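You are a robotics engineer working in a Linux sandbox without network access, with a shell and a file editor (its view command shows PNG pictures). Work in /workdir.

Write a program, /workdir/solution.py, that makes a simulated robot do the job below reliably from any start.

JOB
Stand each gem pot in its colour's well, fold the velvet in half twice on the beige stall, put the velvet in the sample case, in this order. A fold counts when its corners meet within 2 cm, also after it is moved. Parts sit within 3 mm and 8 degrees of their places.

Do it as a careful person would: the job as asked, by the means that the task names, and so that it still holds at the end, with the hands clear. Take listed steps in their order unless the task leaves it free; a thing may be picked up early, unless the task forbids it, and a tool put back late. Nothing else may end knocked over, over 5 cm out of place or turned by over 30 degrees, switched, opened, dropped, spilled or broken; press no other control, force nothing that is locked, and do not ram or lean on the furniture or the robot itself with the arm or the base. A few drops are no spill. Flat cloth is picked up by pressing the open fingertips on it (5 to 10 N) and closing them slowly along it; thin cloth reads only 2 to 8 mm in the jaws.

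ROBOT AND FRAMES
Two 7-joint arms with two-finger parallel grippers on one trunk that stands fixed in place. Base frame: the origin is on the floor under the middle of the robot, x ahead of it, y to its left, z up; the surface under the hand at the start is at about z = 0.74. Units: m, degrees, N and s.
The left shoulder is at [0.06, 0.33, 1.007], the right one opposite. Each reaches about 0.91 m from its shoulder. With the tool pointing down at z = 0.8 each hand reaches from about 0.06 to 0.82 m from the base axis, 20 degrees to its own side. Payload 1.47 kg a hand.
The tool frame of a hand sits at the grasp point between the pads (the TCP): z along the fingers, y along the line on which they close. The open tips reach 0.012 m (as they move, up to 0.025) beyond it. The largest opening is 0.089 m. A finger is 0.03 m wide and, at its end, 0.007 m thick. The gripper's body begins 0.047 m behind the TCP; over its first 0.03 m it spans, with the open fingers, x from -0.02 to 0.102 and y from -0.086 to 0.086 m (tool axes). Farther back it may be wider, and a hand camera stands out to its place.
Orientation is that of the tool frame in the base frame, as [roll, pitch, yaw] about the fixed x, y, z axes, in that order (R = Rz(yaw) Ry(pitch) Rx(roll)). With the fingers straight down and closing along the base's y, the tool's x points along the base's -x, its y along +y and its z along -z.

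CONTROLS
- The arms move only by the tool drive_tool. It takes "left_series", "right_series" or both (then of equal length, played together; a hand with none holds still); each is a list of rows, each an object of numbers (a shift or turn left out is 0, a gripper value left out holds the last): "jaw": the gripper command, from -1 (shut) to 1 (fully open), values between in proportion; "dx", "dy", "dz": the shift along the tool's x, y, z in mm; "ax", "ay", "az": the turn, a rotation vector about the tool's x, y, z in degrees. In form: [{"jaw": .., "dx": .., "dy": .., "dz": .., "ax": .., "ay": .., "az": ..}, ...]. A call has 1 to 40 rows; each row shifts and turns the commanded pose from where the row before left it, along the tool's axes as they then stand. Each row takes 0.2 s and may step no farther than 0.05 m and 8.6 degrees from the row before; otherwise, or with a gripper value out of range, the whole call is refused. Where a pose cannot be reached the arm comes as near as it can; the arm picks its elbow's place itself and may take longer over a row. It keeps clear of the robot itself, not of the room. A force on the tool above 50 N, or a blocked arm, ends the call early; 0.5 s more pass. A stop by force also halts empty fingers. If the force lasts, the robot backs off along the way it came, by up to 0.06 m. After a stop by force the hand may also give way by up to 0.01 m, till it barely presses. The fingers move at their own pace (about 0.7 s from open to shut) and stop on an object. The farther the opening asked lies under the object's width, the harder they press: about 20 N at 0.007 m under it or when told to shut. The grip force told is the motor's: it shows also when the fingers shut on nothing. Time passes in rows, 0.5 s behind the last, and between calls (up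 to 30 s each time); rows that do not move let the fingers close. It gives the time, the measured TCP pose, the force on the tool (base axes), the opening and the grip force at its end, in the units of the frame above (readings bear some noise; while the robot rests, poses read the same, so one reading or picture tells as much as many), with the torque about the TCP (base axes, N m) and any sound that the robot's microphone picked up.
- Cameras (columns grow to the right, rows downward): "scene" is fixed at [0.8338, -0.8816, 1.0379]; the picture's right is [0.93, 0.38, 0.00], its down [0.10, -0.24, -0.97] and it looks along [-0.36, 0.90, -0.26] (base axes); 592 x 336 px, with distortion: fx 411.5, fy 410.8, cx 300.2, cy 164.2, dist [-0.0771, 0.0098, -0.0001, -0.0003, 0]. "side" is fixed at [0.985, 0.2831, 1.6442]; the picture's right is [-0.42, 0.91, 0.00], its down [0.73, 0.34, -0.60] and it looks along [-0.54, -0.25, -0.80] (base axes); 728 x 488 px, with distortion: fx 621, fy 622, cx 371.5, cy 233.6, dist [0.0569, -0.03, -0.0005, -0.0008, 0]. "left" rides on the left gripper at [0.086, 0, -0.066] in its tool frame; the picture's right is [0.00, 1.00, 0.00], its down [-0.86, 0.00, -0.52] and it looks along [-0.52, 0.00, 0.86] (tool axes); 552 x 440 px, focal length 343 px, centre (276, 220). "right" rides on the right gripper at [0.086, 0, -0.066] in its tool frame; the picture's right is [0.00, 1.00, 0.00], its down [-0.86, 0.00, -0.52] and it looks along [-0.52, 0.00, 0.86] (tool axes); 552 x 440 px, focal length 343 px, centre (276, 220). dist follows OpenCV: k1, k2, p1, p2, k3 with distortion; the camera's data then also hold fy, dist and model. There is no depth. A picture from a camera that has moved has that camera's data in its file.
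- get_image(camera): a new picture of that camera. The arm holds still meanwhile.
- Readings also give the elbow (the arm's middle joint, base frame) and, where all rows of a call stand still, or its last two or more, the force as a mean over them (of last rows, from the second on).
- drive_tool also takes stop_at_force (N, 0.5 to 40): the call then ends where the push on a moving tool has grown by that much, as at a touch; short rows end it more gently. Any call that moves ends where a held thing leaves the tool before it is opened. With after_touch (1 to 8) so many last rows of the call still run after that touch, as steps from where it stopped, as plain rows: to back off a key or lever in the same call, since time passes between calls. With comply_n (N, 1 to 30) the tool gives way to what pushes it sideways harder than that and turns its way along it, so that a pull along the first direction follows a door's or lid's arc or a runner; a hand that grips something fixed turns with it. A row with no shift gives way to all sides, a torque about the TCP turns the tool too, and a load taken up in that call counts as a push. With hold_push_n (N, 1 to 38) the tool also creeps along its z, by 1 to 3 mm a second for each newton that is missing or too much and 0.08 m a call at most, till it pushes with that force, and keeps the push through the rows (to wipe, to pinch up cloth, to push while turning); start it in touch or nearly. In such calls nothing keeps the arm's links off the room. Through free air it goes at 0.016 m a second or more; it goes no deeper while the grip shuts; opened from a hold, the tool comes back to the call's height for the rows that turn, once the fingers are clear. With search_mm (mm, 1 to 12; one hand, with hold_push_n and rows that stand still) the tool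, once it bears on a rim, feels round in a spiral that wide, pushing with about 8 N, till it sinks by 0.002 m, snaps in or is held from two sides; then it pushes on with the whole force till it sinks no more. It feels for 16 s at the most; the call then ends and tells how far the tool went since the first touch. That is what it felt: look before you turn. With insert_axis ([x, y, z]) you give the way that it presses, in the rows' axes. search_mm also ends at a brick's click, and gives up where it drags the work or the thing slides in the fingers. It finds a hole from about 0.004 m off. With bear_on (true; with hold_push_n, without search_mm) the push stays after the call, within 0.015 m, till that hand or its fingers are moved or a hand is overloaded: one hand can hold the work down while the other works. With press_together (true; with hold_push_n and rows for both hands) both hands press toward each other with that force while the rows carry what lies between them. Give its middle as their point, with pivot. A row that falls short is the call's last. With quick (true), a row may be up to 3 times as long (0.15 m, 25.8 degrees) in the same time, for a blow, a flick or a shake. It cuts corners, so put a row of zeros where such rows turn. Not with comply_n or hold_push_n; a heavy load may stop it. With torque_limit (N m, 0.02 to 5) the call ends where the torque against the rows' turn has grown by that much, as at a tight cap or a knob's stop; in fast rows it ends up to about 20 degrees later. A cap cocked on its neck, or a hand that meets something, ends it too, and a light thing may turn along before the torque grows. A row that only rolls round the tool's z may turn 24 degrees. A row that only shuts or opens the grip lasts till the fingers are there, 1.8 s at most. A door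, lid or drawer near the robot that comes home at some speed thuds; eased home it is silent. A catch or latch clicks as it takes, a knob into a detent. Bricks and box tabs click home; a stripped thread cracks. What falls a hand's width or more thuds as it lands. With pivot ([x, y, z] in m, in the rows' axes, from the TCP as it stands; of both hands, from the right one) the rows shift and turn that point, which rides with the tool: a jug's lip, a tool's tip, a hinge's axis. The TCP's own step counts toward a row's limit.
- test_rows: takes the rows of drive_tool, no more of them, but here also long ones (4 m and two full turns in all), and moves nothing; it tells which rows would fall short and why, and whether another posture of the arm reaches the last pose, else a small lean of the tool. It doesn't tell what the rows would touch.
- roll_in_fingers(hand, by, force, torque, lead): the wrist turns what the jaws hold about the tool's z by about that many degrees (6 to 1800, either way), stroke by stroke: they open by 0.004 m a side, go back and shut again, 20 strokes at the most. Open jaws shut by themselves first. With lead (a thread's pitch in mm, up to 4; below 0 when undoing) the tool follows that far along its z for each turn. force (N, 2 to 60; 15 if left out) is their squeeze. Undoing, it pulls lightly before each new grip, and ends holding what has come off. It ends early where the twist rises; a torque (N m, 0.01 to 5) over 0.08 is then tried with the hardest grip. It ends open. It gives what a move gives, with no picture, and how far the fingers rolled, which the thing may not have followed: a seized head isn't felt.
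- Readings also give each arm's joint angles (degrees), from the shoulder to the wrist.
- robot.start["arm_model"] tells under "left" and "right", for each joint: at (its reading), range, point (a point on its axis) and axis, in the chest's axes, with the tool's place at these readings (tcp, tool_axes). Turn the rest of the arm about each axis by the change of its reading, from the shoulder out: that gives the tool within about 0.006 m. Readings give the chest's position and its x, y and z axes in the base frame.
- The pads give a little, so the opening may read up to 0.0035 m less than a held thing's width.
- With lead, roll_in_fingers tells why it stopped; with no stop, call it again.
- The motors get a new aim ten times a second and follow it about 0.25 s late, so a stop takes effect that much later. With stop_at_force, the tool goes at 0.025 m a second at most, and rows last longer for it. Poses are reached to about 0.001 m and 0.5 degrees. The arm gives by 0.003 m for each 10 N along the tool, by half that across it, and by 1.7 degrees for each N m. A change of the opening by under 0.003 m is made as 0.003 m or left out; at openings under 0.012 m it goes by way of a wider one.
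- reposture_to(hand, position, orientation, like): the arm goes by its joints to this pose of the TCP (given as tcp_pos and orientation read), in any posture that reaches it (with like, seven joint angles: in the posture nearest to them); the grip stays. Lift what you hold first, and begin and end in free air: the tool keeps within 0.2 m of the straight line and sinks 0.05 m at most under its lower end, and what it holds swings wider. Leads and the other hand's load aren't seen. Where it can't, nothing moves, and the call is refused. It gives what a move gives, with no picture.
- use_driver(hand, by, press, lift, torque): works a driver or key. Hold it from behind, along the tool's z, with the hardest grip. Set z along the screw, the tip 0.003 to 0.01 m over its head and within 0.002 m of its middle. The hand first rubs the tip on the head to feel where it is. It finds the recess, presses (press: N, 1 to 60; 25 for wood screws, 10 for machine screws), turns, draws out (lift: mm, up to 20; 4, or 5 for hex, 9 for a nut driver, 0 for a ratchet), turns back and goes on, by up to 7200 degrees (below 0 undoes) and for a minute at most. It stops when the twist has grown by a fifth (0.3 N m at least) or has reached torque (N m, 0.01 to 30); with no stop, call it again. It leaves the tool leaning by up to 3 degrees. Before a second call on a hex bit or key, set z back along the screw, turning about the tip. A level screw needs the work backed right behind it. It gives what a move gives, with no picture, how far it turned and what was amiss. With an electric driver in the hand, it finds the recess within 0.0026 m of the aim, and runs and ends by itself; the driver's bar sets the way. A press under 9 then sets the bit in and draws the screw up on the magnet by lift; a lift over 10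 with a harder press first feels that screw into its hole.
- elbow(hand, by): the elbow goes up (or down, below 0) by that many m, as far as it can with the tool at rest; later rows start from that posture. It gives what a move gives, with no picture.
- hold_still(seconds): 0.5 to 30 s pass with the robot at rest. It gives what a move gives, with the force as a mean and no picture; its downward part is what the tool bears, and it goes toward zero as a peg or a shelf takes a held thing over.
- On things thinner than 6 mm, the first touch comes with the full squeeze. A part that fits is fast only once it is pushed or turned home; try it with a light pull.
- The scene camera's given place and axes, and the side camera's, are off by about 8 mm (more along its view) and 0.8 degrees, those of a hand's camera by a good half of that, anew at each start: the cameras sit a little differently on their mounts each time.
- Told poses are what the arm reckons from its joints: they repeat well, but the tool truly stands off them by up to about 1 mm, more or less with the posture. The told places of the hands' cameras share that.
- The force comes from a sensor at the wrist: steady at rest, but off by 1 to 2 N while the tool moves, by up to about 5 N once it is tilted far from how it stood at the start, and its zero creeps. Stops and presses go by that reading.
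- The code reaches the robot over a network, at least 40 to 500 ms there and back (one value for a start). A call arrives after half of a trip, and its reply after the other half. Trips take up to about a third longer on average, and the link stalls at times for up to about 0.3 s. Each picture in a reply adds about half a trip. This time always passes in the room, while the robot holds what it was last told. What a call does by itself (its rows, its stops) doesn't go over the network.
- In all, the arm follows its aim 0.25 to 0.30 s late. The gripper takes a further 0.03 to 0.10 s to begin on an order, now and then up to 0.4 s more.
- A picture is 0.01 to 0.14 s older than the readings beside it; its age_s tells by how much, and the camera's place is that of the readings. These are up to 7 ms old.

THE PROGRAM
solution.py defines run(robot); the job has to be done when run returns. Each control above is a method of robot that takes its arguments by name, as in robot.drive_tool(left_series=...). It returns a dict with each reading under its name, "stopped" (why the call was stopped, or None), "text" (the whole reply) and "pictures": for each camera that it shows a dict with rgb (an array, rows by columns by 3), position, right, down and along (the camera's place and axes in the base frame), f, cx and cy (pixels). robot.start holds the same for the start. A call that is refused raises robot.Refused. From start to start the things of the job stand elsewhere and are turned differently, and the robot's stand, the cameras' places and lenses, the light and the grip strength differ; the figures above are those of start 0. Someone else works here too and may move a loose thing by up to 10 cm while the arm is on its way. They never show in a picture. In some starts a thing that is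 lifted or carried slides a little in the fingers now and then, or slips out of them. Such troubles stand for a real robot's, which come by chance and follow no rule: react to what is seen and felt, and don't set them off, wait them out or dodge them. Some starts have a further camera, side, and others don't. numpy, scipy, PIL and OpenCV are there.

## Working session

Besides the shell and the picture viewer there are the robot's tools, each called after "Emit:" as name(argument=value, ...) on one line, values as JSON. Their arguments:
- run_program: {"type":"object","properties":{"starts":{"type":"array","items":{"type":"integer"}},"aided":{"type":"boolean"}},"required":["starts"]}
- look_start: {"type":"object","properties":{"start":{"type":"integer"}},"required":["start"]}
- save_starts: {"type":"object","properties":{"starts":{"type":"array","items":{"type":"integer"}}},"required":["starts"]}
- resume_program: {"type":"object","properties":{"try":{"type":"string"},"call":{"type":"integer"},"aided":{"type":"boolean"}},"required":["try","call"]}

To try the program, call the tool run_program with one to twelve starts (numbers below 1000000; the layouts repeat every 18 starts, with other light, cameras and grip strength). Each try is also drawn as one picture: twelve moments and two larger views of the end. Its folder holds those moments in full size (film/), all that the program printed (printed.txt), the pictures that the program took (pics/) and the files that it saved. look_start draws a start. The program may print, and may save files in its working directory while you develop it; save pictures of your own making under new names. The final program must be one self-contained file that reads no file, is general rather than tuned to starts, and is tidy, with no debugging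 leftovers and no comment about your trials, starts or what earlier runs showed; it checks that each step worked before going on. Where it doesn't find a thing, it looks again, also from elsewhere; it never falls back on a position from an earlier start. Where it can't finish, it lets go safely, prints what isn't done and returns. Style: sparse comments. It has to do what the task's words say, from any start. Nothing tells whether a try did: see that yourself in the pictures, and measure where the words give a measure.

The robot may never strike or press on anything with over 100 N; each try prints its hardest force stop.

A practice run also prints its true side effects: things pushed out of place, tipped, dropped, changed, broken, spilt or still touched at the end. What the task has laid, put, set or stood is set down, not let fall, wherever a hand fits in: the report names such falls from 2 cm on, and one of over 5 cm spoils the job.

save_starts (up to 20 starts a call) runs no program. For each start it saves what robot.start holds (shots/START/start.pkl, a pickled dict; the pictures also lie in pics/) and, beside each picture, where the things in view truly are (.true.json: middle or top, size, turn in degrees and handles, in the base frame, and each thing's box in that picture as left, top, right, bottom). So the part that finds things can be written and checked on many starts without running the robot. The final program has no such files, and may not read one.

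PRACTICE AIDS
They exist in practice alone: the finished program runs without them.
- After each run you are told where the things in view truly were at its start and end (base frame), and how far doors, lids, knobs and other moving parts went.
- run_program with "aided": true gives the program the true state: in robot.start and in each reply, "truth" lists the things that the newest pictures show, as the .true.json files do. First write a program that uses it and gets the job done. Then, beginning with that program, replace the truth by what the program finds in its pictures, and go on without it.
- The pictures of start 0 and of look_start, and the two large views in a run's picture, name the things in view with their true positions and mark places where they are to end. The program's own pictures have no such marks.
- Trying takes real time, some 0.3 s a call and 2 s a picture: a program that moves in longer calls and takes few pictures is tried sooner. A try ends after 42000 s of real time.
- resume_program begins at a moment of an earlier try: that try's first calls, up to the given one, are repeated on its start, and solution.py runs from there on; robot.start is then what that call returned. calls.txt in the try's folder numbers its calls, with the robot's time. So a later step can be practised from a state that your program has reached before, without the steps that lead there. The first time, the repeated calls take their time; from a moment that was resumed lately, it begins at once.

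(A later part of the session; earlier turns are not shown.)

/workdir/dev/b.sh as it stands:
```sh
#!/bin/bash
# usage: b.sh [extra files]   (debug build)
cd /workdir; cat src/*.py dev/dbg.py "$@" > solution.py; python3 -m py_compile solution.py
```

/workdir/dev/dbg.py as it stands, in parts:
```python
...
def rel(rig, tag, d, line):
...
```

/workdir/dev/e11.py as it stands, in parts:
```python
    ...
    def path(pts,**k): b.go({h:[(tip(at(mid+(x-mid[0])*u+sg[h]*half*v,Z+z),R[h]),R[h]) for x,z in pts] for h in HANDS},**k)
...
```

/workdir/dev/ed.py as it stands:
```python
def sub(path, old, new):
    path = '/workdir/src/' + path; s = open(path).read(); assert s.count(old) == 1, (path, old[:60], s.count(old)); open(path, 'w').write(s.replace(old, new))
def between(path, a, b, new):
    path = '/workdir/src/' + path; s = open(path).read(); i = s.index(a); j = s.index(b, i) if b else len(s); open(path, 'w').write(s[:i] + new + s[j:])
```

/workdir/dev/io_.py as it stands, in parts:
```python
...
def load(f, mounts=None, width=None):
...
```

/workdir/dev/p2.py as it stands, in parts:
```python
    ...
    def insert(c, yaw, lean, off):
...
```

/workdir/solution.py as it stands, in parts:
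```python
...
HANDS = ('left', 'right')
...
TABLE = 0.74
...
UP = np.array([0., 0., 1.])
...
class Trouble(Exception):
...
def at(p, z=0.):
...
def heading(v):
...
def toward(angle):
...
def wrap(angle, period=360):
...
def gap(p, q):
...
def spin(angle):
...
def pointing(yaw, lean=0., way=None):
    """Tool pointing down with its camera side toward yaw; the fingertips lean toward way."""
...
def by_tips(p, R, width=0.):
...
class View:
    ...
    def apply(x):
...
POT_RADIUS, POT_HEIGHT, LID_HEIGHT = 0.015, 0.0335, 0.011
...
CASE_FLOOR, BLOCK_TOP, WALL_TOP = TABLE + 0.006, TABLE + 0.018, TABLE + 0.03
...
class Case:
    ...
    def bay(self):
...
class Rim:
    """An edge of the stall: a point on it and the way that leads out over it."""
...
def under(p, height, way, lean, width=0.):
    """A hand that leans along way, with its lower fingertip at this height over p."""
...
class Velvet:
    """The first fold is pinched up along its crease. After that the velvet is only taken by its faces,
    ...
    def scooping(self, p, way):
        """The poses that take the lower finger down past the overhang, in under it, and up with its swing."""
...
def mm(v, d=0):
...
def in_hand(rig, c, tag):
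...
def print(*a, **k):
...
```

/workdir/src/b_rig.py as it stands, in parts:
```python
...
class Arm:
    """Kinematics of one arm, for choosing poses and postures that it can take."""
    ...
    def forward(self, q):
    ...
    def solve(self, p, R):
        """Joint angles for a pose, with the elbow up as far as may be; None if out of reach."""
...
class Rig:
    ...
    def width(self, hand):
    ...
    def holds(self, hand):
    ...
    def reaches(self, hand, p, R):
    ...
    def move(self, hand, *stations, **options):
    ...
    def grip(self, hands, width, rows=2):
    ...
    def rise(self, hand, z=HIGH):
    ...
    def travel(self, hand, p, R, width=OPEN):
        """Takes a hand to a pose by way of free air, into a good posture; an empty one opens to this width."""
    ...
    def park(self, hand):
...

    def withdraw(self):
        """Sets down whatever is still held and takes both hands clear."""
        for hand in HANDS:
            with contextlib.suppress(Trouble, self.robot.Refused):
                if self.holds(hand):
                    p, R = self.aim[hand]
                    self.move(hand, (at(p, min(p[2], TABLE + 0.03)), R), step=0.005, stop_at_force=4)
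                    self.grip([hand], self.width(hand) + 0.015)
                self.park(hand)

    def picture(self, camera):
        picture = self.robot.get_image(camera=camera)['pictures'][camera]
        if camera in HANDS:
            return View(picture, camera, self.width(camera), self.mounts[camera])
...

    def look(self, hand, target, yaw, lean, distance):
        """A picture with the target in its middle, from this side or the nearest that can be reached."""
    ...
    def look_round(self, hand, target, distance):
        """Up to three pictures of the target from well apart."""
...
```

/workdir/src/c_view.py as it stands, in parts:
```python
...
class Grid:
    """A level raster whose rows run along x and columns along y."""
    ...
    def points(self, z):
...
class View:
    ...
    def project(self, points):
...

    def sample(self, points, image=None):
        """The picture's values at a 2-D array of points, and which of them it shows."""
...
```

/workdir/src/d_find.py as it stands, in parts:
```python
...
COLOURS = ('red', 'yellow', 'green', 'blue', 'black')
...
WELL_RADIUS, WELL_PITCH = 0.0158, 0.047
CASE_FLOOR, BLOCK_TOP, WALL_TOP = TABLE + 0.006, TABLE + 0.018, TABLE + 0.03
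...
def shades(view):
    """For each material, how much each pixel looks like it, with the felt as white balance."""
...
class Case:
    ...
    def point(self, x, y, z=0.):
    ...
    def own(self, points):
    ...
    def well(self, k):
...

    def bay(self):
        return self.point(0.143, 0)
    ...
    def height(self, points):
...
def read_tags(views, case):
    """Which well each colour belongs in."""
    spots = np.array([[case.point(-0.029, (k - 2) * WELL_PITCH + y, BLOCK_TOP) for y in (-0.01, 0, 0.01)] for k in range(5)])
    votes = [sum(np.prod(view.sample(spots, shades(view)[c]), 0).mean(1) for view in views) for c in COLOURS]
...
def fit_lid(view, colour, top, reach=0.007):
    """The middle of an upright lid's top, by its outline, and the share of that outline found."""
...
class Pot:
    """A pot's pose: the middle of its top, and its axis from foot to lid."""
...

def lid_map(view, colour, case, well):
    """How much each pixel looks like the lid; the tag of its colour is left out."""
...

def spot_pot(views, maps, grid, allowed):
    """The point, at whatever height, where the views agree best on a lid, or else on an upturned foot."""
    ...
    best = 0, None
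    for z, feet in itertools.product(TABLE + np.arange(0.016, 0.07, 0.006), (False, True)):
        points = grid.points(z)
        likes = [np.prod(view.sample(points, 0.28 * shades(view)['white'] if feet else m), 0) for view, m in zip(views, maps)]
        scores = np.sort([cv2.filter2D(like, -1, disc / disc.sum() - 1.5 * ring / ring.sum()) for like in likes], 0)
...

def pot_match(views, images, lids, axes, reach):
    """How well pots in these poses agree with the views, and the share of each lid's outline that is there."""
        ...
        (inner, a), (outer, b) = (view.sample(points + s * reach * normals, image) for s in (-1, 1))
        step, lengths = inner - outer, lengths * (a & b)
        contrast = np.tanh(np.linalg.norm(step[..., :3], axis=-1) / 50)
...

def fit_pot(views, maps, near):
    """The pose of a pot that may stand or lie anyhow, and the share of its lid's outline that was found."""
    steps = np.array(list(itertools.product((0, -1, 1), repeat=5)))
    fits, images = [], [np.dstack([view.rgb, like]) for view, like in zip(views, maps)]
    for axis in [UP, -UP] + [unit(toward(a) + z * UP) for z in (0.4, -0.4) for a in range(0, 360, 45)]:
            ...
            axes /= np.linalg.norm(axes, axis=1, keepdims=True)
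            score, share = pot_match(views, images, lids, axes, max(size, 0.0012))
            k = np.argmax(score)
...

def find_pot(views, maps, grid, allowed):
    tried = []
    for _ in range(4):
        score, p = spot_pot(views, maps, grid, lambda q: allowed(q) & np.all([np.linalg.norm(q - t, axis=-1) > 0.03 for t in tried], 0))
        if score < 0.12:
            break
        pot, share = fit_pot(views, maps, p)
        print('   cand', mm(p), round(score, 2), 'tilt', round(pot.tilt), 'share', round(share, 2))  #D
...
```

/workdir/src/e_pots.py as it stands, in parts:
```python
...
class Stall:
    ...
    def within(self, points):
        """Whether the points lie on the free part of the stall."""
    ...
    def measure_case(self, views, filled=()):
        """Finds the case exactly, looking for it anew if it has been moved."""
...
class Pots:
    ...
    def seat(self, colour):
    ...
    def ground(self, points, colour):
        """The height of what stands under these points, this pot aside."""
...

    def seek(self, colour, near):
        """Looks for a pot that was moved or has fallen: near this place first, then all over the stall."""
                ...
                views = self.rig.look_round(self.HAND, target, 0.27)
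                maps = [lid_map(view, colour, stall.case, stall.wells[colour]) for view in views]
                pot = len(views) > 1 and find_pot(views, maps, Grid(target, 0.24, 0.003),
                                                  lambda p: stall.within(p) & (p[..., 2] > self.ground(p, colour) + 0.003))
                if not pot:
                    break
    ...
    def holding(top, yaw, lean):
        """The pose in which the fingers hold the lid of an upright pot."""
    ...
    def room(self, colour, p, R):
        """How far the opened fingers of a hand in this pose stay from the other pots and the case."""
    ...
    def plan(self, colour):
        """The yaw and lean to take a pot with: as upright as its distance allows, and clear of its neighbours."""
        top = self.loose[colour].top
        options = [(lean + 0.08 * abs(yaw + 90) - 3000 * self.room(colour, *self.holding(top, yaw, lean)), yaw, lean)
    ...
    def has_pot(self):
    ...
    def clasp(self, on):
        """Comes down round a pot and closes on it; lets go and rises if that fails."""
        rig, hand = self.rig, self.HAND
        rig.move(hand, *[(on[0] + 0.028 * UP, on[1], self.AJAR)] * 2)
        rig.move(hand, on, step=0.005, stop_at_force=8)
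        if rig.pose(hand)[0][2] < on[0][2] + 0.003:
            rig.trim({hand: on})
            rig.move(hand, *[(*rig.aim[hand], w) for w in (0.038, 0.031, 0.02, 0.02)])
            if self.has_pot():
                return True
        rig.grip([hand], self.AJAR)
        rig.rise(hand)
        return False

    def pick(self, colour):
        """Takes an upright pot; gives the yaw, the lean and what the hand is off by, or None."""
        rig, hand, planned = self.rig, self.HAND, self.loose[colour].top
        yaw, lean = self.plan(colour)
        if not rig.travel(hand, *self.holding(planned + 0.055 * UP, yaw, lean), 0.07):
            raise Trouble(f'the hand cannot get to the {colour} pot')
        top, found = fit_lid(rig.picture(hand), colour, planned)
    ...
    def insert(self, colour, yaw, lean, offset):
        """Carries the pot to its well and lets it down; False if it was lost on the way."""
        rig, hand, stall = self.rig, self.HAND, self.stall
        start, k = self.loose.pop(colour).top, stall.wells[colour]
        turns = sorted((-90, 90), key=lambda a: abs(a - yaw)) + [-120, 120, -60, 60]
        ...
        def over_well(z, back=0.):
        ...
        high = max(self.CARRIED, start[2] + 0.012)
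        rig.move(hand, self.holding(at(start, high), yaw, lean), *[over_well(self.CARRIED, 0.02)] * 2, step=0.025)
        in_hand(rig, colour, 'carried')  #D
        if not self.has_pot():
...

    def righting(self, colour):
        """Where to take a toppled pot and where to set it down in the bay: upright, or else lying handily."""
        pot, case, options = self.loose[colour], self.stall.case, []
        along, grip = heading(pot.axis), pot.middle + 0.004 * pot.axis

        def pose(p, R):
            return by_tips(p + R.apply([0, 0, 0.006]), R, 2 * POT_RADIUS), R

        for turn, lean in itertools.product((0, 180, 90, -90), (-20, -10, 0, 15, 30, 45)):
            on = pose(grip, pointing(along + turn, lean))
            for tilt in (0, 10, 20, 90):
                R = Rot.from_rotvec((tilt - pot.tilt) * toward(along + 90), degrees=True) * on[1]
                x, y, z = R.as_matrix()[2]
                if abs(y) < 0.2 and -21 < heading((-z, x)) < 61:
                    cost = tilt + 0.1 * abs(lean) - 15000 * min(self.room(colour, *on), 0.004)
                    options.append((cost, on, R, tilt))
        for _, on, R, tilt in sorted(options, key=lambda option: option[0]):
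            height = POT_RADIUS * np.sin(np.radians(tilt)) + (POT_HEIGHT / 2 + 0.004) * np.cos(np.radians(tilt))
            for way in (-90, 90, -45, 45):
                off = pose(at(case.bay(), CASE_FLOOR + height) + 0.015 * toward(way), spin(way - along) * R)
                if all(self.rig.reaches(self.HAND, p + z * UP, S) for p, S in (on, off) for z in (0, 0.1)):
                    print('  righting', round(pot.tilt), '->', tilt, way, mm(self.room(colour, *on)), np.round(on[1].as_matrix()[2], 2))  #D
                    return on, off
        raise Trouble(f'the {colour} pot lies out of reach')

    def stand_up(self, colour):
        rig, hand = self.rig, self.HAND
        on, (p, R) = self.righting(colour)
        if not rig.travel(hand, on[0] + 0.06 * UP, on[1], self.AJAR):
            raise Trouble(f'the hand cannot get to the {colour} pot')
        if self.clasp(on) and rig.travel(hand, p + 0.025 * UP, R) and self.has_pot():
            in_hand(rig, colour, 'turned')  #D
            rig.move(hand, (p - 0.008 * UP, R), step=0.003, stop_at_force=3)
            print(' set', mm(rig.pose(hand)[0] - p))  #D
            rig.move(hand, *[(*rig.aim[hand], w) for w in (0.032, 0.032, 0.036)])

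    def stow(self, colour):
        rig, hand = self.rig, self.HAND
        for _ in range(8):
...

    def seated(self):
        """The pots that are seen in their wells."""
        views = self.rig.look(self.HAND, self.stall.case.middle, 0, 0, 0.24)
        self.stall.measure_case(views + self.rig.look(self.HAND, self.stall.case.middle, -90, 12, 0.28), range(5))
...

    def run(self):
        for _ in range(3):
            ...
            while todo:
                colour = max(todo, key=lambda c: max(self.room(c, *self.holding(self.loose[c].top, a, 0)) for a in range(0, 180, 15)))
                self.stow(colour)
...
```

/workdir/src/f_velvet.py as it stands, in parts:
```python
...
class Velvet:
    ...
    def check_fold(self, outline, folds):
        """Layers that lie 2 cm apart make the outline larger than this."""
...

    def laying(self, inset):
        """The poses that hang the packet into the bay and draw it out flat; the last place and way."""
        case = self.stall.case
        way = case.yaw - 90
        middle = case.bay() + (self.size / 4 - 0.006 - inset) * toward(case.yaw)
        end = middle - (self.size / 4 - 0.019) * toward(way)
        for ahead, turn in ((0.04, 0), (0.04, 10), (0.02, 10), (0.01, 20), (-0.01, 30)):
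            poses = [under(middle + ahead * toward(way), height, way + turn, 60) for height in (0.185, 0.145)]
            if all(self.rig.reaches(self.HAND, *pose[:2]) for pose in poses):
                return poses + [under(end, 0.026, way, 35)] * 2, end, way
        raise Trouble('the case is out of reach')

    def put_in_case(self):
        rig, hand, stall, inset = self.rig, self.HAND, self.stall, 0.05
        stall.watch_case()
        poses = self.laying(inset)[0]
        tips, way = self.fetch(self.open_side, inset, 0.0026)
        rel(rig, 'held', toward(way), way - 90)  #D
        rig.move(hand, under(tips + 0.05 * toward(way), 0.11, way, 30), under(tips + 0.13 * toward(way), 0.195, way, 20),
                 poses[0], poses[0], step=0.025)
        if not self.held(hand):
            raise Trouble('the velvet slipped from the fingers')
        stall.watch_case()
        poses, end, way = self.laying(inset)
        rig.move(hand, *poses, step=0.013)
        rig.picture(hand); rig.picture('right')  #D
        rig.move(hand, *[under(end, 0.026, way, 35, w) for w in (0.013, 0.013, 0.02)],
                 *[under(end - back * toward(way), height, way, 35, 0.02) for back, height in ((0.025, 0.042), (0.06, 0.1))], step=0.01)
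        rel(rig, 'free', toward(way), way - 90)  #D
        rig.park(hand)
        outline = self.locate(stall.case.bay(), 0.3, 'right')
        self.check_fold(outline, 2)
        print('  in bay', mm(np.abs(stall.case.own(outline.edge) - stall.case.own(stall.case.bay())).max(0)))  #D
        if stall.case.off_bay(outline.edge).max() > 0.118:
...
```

```bash
cd /workdir/dev && python3 - <<'E'
from ed import *
sub('b_rig.py', "> 0.72:", "> 0.697:")
P='e_pots.py'
between(P, "    def righting(", "    def stow(", '''    def righting(self, colour):
        """The poses that take a toppled pot and set it down in the bay: upright, or else lying handily."""
        pot, arm, options = self.loose[colour], self.rig.arms[self.HAND], []

        def pose(p, R):
            return by_tips(p + R.apply([0, 0, 0.006]), R, 2 * POT_RADIUS), R

        headings = range(-180, 180, 30) if pot.tilt == 180 else [heading(pot.axis)]
        for along, turn, lean in itertools.product(headings, (0, 180, 90, -90), (-20, -10, 0, 15, 30, 45)):
            on = pose(pot.middle + 0.004 * pot.axis * (pot.tilt < 120), pointing(along + turn, lean))
            cramped = -15000 * min(self.room(colour, *on), 0.004)
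            for tilt in (0, 10, 20, 90, 100, 110):
                R = Rot.from_rotvec((tilt - pot.tilt) * toward(along + 90), degrees=True) * on[1]
                x, y, z = R.as_matrix()[2]
                if abs(y) < 0.1 and -21 < heading((-z, x)) < 61:
                    options.append((cramped + tilt + 0.1 * abs(lean) + 0.01 * abs(wrap(along + turn)), on, spin(-along) * R, tilt))
        for _, on, R, tilt in sorted(options, key=lambda option: option[0]):
            for way in (-90, 90, -45, 45):
                off = pose(at(self.stall.case.bay(), CASE_FLOOR + (0.016 if tilt > 45 else 0.023)), spin(way) * R)
                joints = [arm.solve(p + z * UP, S) for z in (0, 0.1) for p, S in (on, off)]
                if all(q is not None and abs(q[6]) < 160 for q in joints) and abs(joints[0][6] - joints[1][6]) < 200:
                    print('  righting', round(pot.tilt), '->', tilt, way, mm(self.room(colour, *on)), np.round(on[1].as_matrix()[2], 2))  #D
                    return on, ((on[0] + off[0]) / 2, Rot.from_matrix(arm.forward(np.radians(joints[0] + joints[1]) / 2)[1])), off
        raise Trouble(f'the {colour} pot lies out of reach')

    def stand_up(self, colour):
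        rig, hand = self.rig, self.HAND
        on, halfway, off = self.righting(colour)
        if not rig.travel(hand, on[0] + 0.06 * UP, on[1], self.AJAR):
            raise Trouble(f'the hand cannot get to the {colour} pot')
        if self.clasp(on):
            rig.move(hand, *[(at(p, self.CARRIED + 0.01), R) for p, R in (on, halfway, off, off)], step=0.025)
            in_hand(rig, colour, 'turned')  #D
            if self.has_pot() and gap(rig.pose(hand)[0], off[0]) > 0.006:
                rig.travel(hand, off[0] + 0.04 * UP, off[1])
            rig.set_down(hand)

''')
between(P, "        rig, hand = self.rig, self.HAND\n        for _ in range(8):", "    def seated(", '''        rig, hand = self.rig, self.HAND
        for _ in range(12):
            pot, seated = self.loose[colour], False
            if pot.tilt:
                self.stand_up(colour)
            elif np.linalg.norm(pot.top - self.seat(colour)) < 0.005:
                seated = True
            elif grasp := self.pick(colour):
                seated = self.insert(colour, *grasp)
                rig.grip([hand], 0.042)
            rig.rise(hand)
            if seated:
                del self.loose[colour]
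                return
            self.seek(colour, rig.pose(hand)[0])
        raise Trouble(f'the {colour} pot could not be stood in its well')

''')
sub(P, "self.loose.pop(colour).top", "self.loose[colour].top")
R='b_rig.py'
between(R, "    def withdraw(", "    def picture(", '''    def set_down(self, hand):
        """Lowers what the hand holds till it touches, and lets go."""
        if self.holds(hand):
            p, R = self.aim[hand]
            self.move(hand, (at(p, min(p[2], TABLE + 0.028)), R), step=0.003, stop_at_force=3)
            self.move(hand, *[(*self.aim[hand], self.width(hand) + w) for w in (0.003, 0.003, 0.007, 0.013)])

    def withdraw(self):
        for hand in HANDS:
            with contextlib.suppress(Trouble, self.robot.Refused):
                self.set_down(hand)
        for hand in HANDS:
            with contextlib.suppress(Trouble, self.robot.Refused):
                self.park(hand)

''')
E
./b.sh dev/p2.py; python3 - <<'E'
import sys,pickle,numpy as np,itertools
sys.path.insert(0,'/workdir')
import solution as S
from solution import under, toward
d=pickle.load(open('/workdir/shots/10/start.pkl','rb'))
A=S.Arm(d['arm_model']['left'],np.array(d['chest position']))
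class X: pass
ok=lambda pose: A.solve(*pose[:2]) is not None
for xe,yc in [(.39,-.305),(.34,-.355),(.24,-.405),(.29,-.205),(.34,-.255),(.29,-.305),(.24,-.255),(.19,-.355),(.39,-.405),(.39,-.205),(.19,-.205),(.19,-.405)]:
    V=S.Velvet.__new__(S.Velvet); V.stall=X(); V.stall.end=S.Rim((0.4,yc+.923),90)
    ways=[[w for w in range(0,61,5) if all(ok((q+[0,.02,0],R)) for q,R,_ in V.scooping(np.array([xe+i,yc+.923,0]),w-90)[0])][:1] for i in (.115,.135)]
    mid=np.array([xe+.243+.024,yc,0]); end=mid+[0,.061,0]
    print(xe,yc,ways,'end',[(l,[t for t in range(0,61,5) if ok(under(end,.026,t-90,l))][:1]) for l in (35,45)],'first',[(l,[t for t in range(0,61,5) if all(ok(under(mid-[0,.04,0],h,t-90,l)) for h in (.185,.145))][:1]) for l in (45,60,70)])
E
```

```text
0.39 -0.305 [[5], [10]] end [(35, [20]), (45, [5])] first [(45, []), (60, [20]), (70, [10])]
0.34 -0.355 [[0], [0]] end [(35, [15]), (45, [5])] first [(45, []), (60, [15]), (70, [10])]
0.24 -0.405 [[0], [0]] end [(35, [0]), (45, [0])] first [(45, []), (60, [5]), (70, [0])]
0.29 -0.205 [[20], [20]] end [(35, [0]), (45, [0])] first [(45, [0]), (60, [0]), (70, [0])]
0.34 -0.255 [[10], [15]] end [(35, [0]), (45, [0])] first [(45, [5]), (60, [0]), (70, [0])]
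0.29 -0.305 [[0], [0]] end [(35, [0]), (45, [0])] first [(45, [5]), (60, [0]), (70, [0])]
0.24 -0.255 [[0], [0]] end [(35, [0]), (45, [0])] first [(45, [0]), (60, [0]), (70, [0])]
0.19 -0.355 [[0], [0]] end [(35, [0]), (45, [0])] first [(45, [0]), (60, [0]), (70, [0])]
0.39 -0.405 [[0], [0]] end [(35, []), (45, [])] first [(45, []), (60, []), (70, [])]
0.39 -0.205 [[35], [35]] end [(35, [0]), (45, [0])] first [(45, [10]), (60, [0]), (70, [0])]
0.19 -0.205 [[0], [0]] end [(35, [0]), (45, [0])] first [(45, [0]), (60, [0]), (70, [0])]
0.19 -0.405 [[0], [0]] end [(35, [0]), (45, [0])] first [(45, [10]), (60, [0]), (70, [0])]
```

Emit:
run_program(starts=[0,7,9,12], aided=true)

```text
start 0: the program ran to its end; ended at 834 s after 410 calls; force stops 0; side effects: none; picture: runs/043_start0/film.png
truly, at the start (base frame, m): red gem pot middle [0.438, -0.116, 0.757], turned 13.0 degrees; yellow gem pot middle [0.518, -0.004, 0.757], turned 174.0 degrees; green gem pot middle [0.558, -0.113, 0.757], turned 95.0 degrees; blue gem pot middle [0.67, -0.032, 0.757], turned -133.0 degrees; black gem pot middle [0.489, -0.057, 0.757], turned 158.0 degrees; velvet middle [0.636, 0.237, 0.74], its own corners [[0.438, 0.367, 0.741], [0.506, 0.05, 0.741], [0.823, 0.112, 0.742], [0.755, 0.428, 0.741]], 100% lying open; beige stall top [0.735, 0.01, 0.74], turned -90.0 degrees; sample case top [0.63, -0.305, 0.746], turned -90.0 degrees; sample case middle [0.598, -0.305, 0.755], turned -90.0 degrees
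truly, at the end (base frame, m): red gem pot middle [0.486, -0.21, 0.763], turned 164.0 degrees; yellow gem pot middle [0.486, -0.258, 0.763], turned -9.0 degrees; green gem pot middle [0.486, -0.304, 0.763], turned 131.0 degrees; blue gem pot middle [0.486, -0.351, 0.763], turned 5.0 degrees; black gem pot middle [0.486, -0.398, 0.763], turned 138.0 degrees; velvet middle [0.636, 0.237, 0.74], its own corners [[0.438, 0.367, 0.741], [0.506, 0.05, 0.741], [0.823, 0.112, 0.742], [0.755, 0.428, 0.741]], 100% lying open; beige stall top [0.735, 0.01, 0.74], turned -90.0 degrees; sample case top [0.628, -0.304, 0.746], turned -90.0 degrees; sample case middle [0.596, -0.304, 0.755], turned -90.0 degrees
Not done: not every pot is seen in its well

start 7: the program ran to its end; ended at 1098 s after 572 calls; force stops 0; side effects: none; picture: runs/043_start7/film.png
truly, at the start (base frame, m): red gem pot middle [0.553, -0.074, 0.757], turned -138.0 degrees; yellow gem pot middle [0.466, -0.109, 0.757], turned 13.0 degrees; green gem pot middle [0.491, -0.2, 0.757], turned -8.0 degrees; blue gem pot middle [0.371, -0.101, 0.757], turned 75.0 degrees; black gem pot middle [0.612, -0.198, 0.757], turned -77.0 degrees; velvet middle [0.481, 0.211, 0.74], its own corners [[0.383, 0.426, 0.741], [0.272, 0.122, 0.741], [0.573, 0.006, 0.741], [0.684, 0.309, 0.741]], 100% lying open; beige stall top [0.585, -0.04, 0.74], turned -90.0 degrees; sample case top [0.48, -0.355, 0.746], turned -90.0 degrees; sample case middle [0.448, -0.355, 0.755], turned -90.0 degrees
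truly, at the end (base frame, m): red gem pot middle [0.341, -0.259, 0.763], turned 63.0 degrees; yellow gem pot middle [0.341, -0.306, 0.763], turned -129.0 degrees; green gem pot middle [0.34, -0.353, 0.763], turned -171.0 degrees; blue gem pot middle [0.34, -0.4, 0.763], turned 159.0 degrees; black gem pot middle [0.34, -0.448, 0.763], turned 47.0 degrees; velvet middle [0.481, 0.211, 0.74], its own corners [[0.383, 0.426, 0.741], [0.272, 0.122, 0.741], [0.573, 0.006, 0.741], [0.684, 0.309, 0.741]], 100% lying open; beige stall top [0.585, -0.04, 0.74], turned -90.0 degrees; sample case top [0.483, -0.355, 0.746], turned -91.0 degrees; bracelet roll middle [0.87, 0.35, 0.776], turned -89.0 degrees; bracelet roll middle [0.87, -0.04, 0.776], turned -91.0 degrees
Not done: the black pot was not found

start 9: the program ran to its end; ended at 291 s after 150 calls; force stops 0; side effects: pot citrine on the floor; picture: runs/043_start9/film.png
truly, at the start (base frame, m): red gem pot middle [0.432, -0.128, 0.757], turned -156.0 degrees; yellow gem pot middle [0.352, -0.126, 0.757], turned -168.0 degrees; green gem pot middle [0.574, -0.14, 0.757], turned 99.0 degrees; blue gem pot middle [0.51, -0.064, 0.757], turned 76.0 degrees; black gem pot middle [0.608, -0.013, 0.757], turned 110.0 degrees; velvet middle [0.461, 0.228, 0.74], its own corners [[0.289, 0.391, 0.741], [0.3, 0.067, 0.741], [0.623, 0.072, 0.742], [0.612, 0.395, 0.741]], 100% lying open; beige stall top [0.635, 0.01, 0.74], turned -90.0 degrees; sample case top [0.53, -0.305, 0.746], turned -90.0 degrees; sample case middle [0.498, -0.305, 0.755], turned -90.0 degrees
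truly, at the end (base frame, m): red gem pot middle [0.387, -0.211, 0.763], turned -122.0 degrees; yellow gem pot middle [-0.561, -0.836, 0.015], turned -34.0 degrees; green gem pot middle [0.574, -0.14, 0.757], turned 99.0 degrees; blue gem pot middle [0.51, -0.064, 0.757], turned 76.0 degrees; black gem pot middle [0.608, -0.013, 0.757], turned 110.0 degrees; velvet middle [0.461, 0.228, 0.74], its own corners [[0.289, 0.391, 0.741], [0.3, 0.067, 0.741], [0.623, 0.072, 0.742], [0.612, 0.395, 0.741]], 100% lying open; beige stall top [0.635, 0.01, 0.74], turned -90.0 degrees; sample case top [0.53, -0.306, 0.746], turned -90.0 degrees; bracelet roll middle [0.92, 0.4, 0.776], turned -89.0 degrees; bracelet roll middle [0.92, 0.01, 0.776], turned -91.0 degrees
Not done: the yellow pot was not found

start 12: the program ran to its end; ended at 701 s after 401 calls; force stops 0; side effects: none; picture: runs/043_start12/film.png
truly, at the start (base frame, m): red gem pot middle [0.531, -0.157, 0.757], turned -53.0 degrees; yellow gem pot middle [0.364, -0.097, 0.757], turned -3.0 degrees; green gem pot middle [0.422, -0.102, 0.757], turned 77.0 degrees; blue gem pot middle [0.418, -0.191, 0.757], turned 154.0 degrees; black gem pot middle [0.568, -0.096, 0.757], turned -64.0 degrees; velvet middle [0.459, 0.165, 0.74], its own corners [[0.295, 0.335, 0.741], [0.292, 0.011, 0.741], [0.615, 0.002, 0.742], [0.618, 0.325, 0.741]], 100% lying open; beige stall top [0.535, -0.04, 0.74], turned -90.0 degrees; sample case top [0.43, -0.355, 0.746], turned -90.0 degrees; sample case middle [0.398, -0.355, 0.755], turned -90.0 degrees; bracelet roll middle [0.82, -0.04, 0.776], turned -91.0 degrees
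truly, at the end (base frame, m): red gem pot middle [0.286, -0.26, 0.763], turned -86.0 degrees; yellow gem pot middle [0.286, -0.308, 0.763], turned 134.0 degrees; green gem pot middle [0.524, -0.451, 0.761], turned -176.0 degrees; blue gem pot middle [0.286, -0.402, 0.763], turned 128.0 degrees; black gem pot middle [0.568, -0.096, 0.757], turned -64.0 degrees; velvet middle [0.459, 0.165, 0.74], its own corners [[0.295, 0.335, 0.741], [0.292, 0.011, 0.741], [0.615, 0.002, 0.742], [0.618, 0.325, 0.741]], 100% lying open; beige stall top [0.535, -0.04, 0.74], turned -90.0 degrees; sample case top [0.429, -0.355, 0.746], turned -90.0 degrees; sample case middle [0.397, -0.355, 0.755], turned -90.0 degrees; bracelet roll middle [0.82, -0.43, 0.776], turned -89.0 degrees
Not done: the green pot could not be stood in its well
```

```bash
cd /workdir; grep -h -A3 "^seated" runs/043_start{0,7}/notes.txt | cut -c1-220 | head -24; echo == 7; tail -12 runs/043_start7/notes.txt | cut -c1-120; echo == 9; grep -v "^   cand" runs/043_start9/notes.txt | tail -9 | cut -c1-150; echo == 12; grep -v "^   cand" runs/043_start12/notes.txt | tail -28 | head -12 | cut -c1-150
```

```text
seated {'red': ([1.1, -0.8], 0.51), 'yellow': ([0.8, -1.3], 0.67), 'green': ([-2.3, 0.6], 0.51), 'blue': ([-1.5, 2.5], 0.49), 'black': ([2.8, 2.1], 0.31)}
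   cand [491, -399, 774] 0.58 tilt 177 share 0.39
  fit black [487, -399, 772] tilt 177 to -150 share 0 | err [0, -1, 9] [0, -1, 12] true tilt 0 yaw -156.0
  righting 180 -> 100 -90 12 [-0.34  0.   -0.94]
--
seated {'red': ([1.3, -0.7], 0.62), 'yellow': ([1.1, -1.0], 0.69), 'green': ([-2.0, 0.7], 0.49), 'blue': ([-1.6, 2.8], 0.47), 'black': ([2.7, 0.7], 0.38)}
   cand [490, -351, 774] 0.66 tilt 30 share 0.42
  fit blue [487, -348, 765] tilt 30 to -87 share 0 | err [1, 4, 2] [1, 4, 2] true tilt 0 yaw 24.0
   cand [491, -401, 774] 0.52 tilt 179 share 0.41
--
seated {'red': ([0.6, -0.5], 0.58), 'yellow': ([0.4, -0.9], 0.64), 'green': ([-2.6, 0.8], 0.44), 'blue': ([-2.5, 3.5], 0.44), 'black': ([1.1, 2.2], 0.38)}
Not done: not every pot is seen in its well
--
seated {'red': ([-0.4, -1.0], 0.53), 'yellow': ([0.4, 0.0], 0.71), 'green': ([-2.6, 0.2], 0.53), 'blue': ([-2.2, 3.0], 0.42), 'black': ([2.1, 0.8], 0.4)}
   cand [343, -398, 774] 0.69 tilt 25 share 0.38
   cand [338, -401, 768] 0.83 tilt 21 share 0.41
  fit blue [340, -398, 766] tilt 21 to -84 share 0 | err [0, 2, 3] [0, 2, 3] true tilt 0 yaw 170.0
== 7
   cand [340, -448, 774] 0.72 tilt 31 share 0.34
   cand [384, -220, 756] 0.16 tilt 134 share 0.14
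   cand [344, -444, 762] 0.16 tilt 53 share 0.32
   cand [363, -383, 774] 0.12 tilt 71 share 0.03
   cand [580, -222, 756] 0.18 tilt 130 share 0.13
   cand [616, -276, 756] 0.14 tilt 118 share 0.32
   cand [627, -301, 780] 0.13 tilt 106 share 0.19
   cand [244, 144, 768] 0.13 tilt 76 share 0.15
   cand [236, -52, 762] 0.13 tilt 70 share 0.18
   cand [612, -456, 756] 0.15 tilt 99 share 0.16
   cand [243, 167, 804] 0.15 tilt 59 share 0.09
Not done: the black pot was not found
== 9
DROP red
  fit red [399, -186, 774] tilt 0 to -27 share 0 | err [0, 0, -1] [0, 0, 0] true tilt 0 yaw -123.0
red -90 0 lid [-0.1, -0.8] 1.0 moved 1
   gripped ([0, -1, 24], 0) 0.03   carried ([-1, 0, 24], 0) 0.03   case ([-0.1, 0.2], np.float64(0.2)) was [-0.2, 0.1]
   pot-well [0.3, 1.0] depth 10.5 [0.0, -0.2, 0.2]
   searched [0.1, -0.7, -1.1]
yellow -90 0 lid [-0.2, -0.2] 0.82 moved 1
DROP yellow
Not done: the yellow pot was not found
== 12
green -75 0 lid [0.7, -0.4] 0.96 moved 4
   astray right [296, -302, 831] [33, 52, 16] 42.5
DROP green
  fit green [524, -450, 761] tilt 88 to 94 share 0 | err [0, 1, 0] [0, 1, 0] true tilt 90 yaw -176.0
  fit green [524, -451, 761] tilt 92 to 93 share 0 | err [0, 0, 0] [0, 0, 0] true tilt 90 yaw -176.0
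  righting 90 -> 10 90 -10 [-0.34  0.   -0.94]
  fit green [524, -451, 761] tilt 93 to 93 share 0 | err [0, 0, 0] [0, 0, 0] true tilt 90 yaw -176.0
  righting 90 -> 10 90 -10 [-0.34  0.   -0.94]
  fit green [524, -451, 761] tilt 93 to 93 share 0 | err [0, 0, 0] [0, 0, 0] true tilt 90 yaw -176.0
  righting 90 -> 10 90 -10 [-0.34  0.   -0.94]
  fit green [524, -451, 761] tilt 92 to 93 share 0 | err [0, 0, 0] [0, 0, 0] true tilt 90 yaw -176.0
  righting 90 -> 10 90 -10 [-0.34  0.   -0.94]
```

```bash
cd /workdir/dev && python3 - <<'E'
from ed import *
F='d_find.py'
between(F, 'def lid_map', 'def spot_pot', '')
sub(F, "def spot_pot(views, maps, grid", "def spot_pot(views, colour, grid")
sub(F, "for z, feet in itertools.product(TABLE + np.arange(0.016, 0.07, 0.006), (False, True)):", "for z, (shade, weight) in itertools.product(TABLE + np.arange(0.016, 0.07, 0.006), ((colour, 1), ('white', 0.28))):")
sub(F, "[np.prod(view.sample(points, 0.28 * shades(view)['white'] if feet else m), 0) for view, m in zip(views, maps)]", "[weight * np.prod(view.sample(points, shades(view)[shade]), 0) for view in views]")
sub(F, "def pot_match(views, images, lids, axes, reach):", "def pot_match(views, images, case, lids, axes, reach):")
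sub(F, "lengths * (a & b)", "lengths * (a & b & (points[..., 2] > case.height(points) - 0.004))")
sub(F, "def fit_pot(views, maps, near):", "def fit_pot(views, colour, case, near):")
sub(F, "[np.dstack([view.rgb, like]) for view, like in zip(views, maps)]", "[np.dstack([view.rgb, shades(view)[colour]]) for view in views]")
sub(F, "pot_match(views, images, lids, axes, max", "pot_match(views, images, case, lids, axes, max")
sub(F, "def find_pot(views, maps, grid, allowed):", "def find_pot(views, colour, case, grid, allowed):")
sub(F, "spot_pot(views, maps, grid, lambda", "spot_pot(views, colour, grid, lambda")
sub(F, "fit_pot(views, maps, p)", "fit_pot(views, colour, case, p)")
sub(F, '''    def bay(self):''', '''    def tag(self, k, x=0., y=0.):
        return self.point(x - 0.029, y + (k - 2) * WELL_PITCH, BLOCK_TOP)

    def bay(self):''')
sub(F, "case.point(-0.029, (k - 2) * WELL_PITCH + y, BLOCK_TOP) for y", "case.tag(k, y=y) for y")
sub('c_view.py', "    def sample(self", '''    def ignore(self, corners):
        cv2.fillConvexPoly(self.clear, cv2.convexHull(np.round(self.project(corners)).astype(np.int32)), 0)

    def sample(self''')
P='e_pots.py'
between(P, "                maps = [lid_map", "                if not pot:", '''                if self.in_well(colour, views):
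                    self.loose[colour] = Pot(self.seat(colour))
                    return
                pot = len(views) > 1 and find_pot(views, colour, stall.case, Grid(target, 0.24, 0.003),
                                                  lambda p: stall.within(p) & (p[..., 2] > self.ground(p, colour) + 0.003))
''')
sub(P, "    def seek(self, colour, near):", '''    def in_well(self, colour, views):
        """Whether two views show the lid just where it belongs; the tag of its colour is masked in them."""
        seat, k = self.seat(colour), self.stall.wells[colour]
        for view in views:
            view.ignore([self.stall.case.tag(k, x, y) for x in (-0.009, 0.009) for y in (-0.019, 0.019)])
        fits = [fit_lid(view, colour, seat) for view in views]
        if max(f for _, f in fits) > 0.3: print('  in well', colour, [(mm(gap(top, seat), 1), round(found, 2)) for top, found in fits])  #D
        return sum(found > 0.4 and gap(top, seat) < 0.0035 for top, found in fits) >= 2

    def seek(self, colour, near):''')
between(P, "        views = self.rig.look(self.HAND, self.stall.case.middle, 0, 0, 0.24)", "    def run(", '''        self.stall.measure_case(self.rig.look(self.HAND, self.stall.case.middle, -90, 12, 0.28), range(5))
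        views = self.rig.look_round(self.HAND, self.stall.case.middle, 0.28)
        return {colour for colour in COLOURS if self.in_well(colour, views)}

    def handiness(self, colour):
        top = self.loose[colour].top
        return max(self.room(colour, *self.holding(top, yaw, 0)) for yaw in range(0, 180, 15)), -self.stall.case.own(top)[1]

''')
sub(P, "key=lambda c: max(self.room(c, *self.holding(self.loose[c].top, a, 0)) for a in range(0, 180, 15)))", "key=self.handiness)")
sub(P, "Carries the pot to its well and lets it down; False if it was lost on the way.", "Carries the pot by way of the bay, clear of the other wells, and lets it down into its own.")
sub(P, '''        rig.move(hand, self.holding(at(start, high), yaw, lean), *[over_well(self.CARRIED, 0.02)] * 2, step=0.025)
''', '''        way = [stall.case.point(*np.clip(stall.case.own(p)[:2], (0.06, -0.085), (0.22, 0.085)), self.CARRIED)
               for p in (start, stall.case.well(k) - 0.02 * toward(end))]
        rig.move(hand, self.holding(at(start, high), yaw, lean), *[self.holding(p, end, lean) for p in way],
                 *[over_well(self.CARRIED, 0.02)] * 2, step=0.025)
''')
sub(P, '''        for along, turn, lean in itertools.product(headings, (0, 180, 90, -90), (-20, -10, 0, 15, 30, 45)):
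            on = pose(pot.middle + 0.004 * pot.axis * (pot.tilt < 120), pointing(along + turn, lean))
            cramped = -15000 * min(self.room(colour, *on), 0.004)
''', '''        grips = [(turn, lean, 0.004 * pot.axis * (pot.tilt < 120)) for turn in (0, 180) for lean in (-20, -10, 0, 15, 30, 45)]
        grips += [(turn, lean, up * UP) for turn in (90, -90) for lean, up in ((0, 0), (-20, 0), (20, 0), (40, 0), (0, 0.0165))]
        for along, (turn, lean, shift) in itertools.product(headings, grips):
            on = pose(pot.middle + shift, pointing(along + turn, lean))
            cramped = 2000 * shift[2] - 15000 * min(self.room(colour, *on), 0.004)
''')
V='f_velvet.py'
between(V, "    def laying(", "    def put_in_case", '''    def laying(self, inset):
        """The poses that hang the packet into the bay and draw it out flat, and those that let go of it."""
        case = self.stall.case
        way = case.yaw - 90
        middle = case.bay() + (self.size / 4 - 0.008 - inset) * toward(case.yaw)
        end = middle - (self.size / 4 - 0.019) * toward(way)

        def first_in_reach(choices):
            for poses in choices:
                if all(self.rig.reaches(self.HAND, *pose[:2]) for pose in poses):
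                    return poses
            raise Trouble('the case is out of reach')

        hanging = first_in_reach([under(middle + ahead * toward(way), height, way + turn, 60) for height in (0.185, 0.145)]
                                 for ahead, turn in ((0.04, 0), (0.04, 10), (0.02, 10), (0.01, 20), (-0.01, 30)))
        leaving = ((0, 0.026, 0), (0, 0.026, 0.013), (0, 0.026, 0.013), (0, 0.026, 0.02), (0.025, 0.042, 0.02), (0.06, 0.1, 0.02))
        lying = first_in_reach([under(end - back * toward(way + turn), height, way + turn, lean, width) for back, height, width in leaving]
                               for lean, turn in ((35, 0), (40, 0), (45, 0), (45, 5), (45, 10), (45, 20)))
        return hanging + lying[:1] * 2, lying[1:]

''')
sub(V, '''        poses, end, way = self.laying(inset)
''', '''        poses, leaving = self.laying(inset)
''')
between(V, "        rig.move(hand, *[under(end, 0.026, way, 35, w)", "        rig.park(hand)", '''        rig.move(hand, *leaving, step=0.01)
''')
sub(V, '''        self.check_fold(outline, 2)
''', '''        rel(rig, 'free', toward(-90), -180)  #D
        self.check_fold(outline, 2)
''')
E
./b.sh; grep -n "left the tool" ../runs/040_start3/*.txt; awk '$1>330' ../runs/040_start3/log.txt | tail -8 | cut -c1-90
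```

```text
430.4 left 29 [524, 628, 781] [0.4, -0.4, 0.3] 60 {'stop_at_force': 10}
434.5 left 16 [523, 649, 761] [0.2, -0.5, 3.0] 3 {}
443.9 left 40 [637, -201, 939] [-0.4, -1.0, -0.8] 3 {}
445.8 left 5 [652, -298, 937] [-0.6, -0.3, -0.7] 3 {}
451.0 left 17 [653, -229, 796] [-2.3, -5.2, 9.2] 3 {}
453.6 left 13 [653, -229, 794] [-2.6, -57.1, -72.4] 13 {}
455.1 left 2 [652, -228, 870] [-0.3, 0.5, 0.1] 13 {}
460.2 left 2 [360, 550, 990] [-0.3, -0.1, -0.2] 88 {}
```

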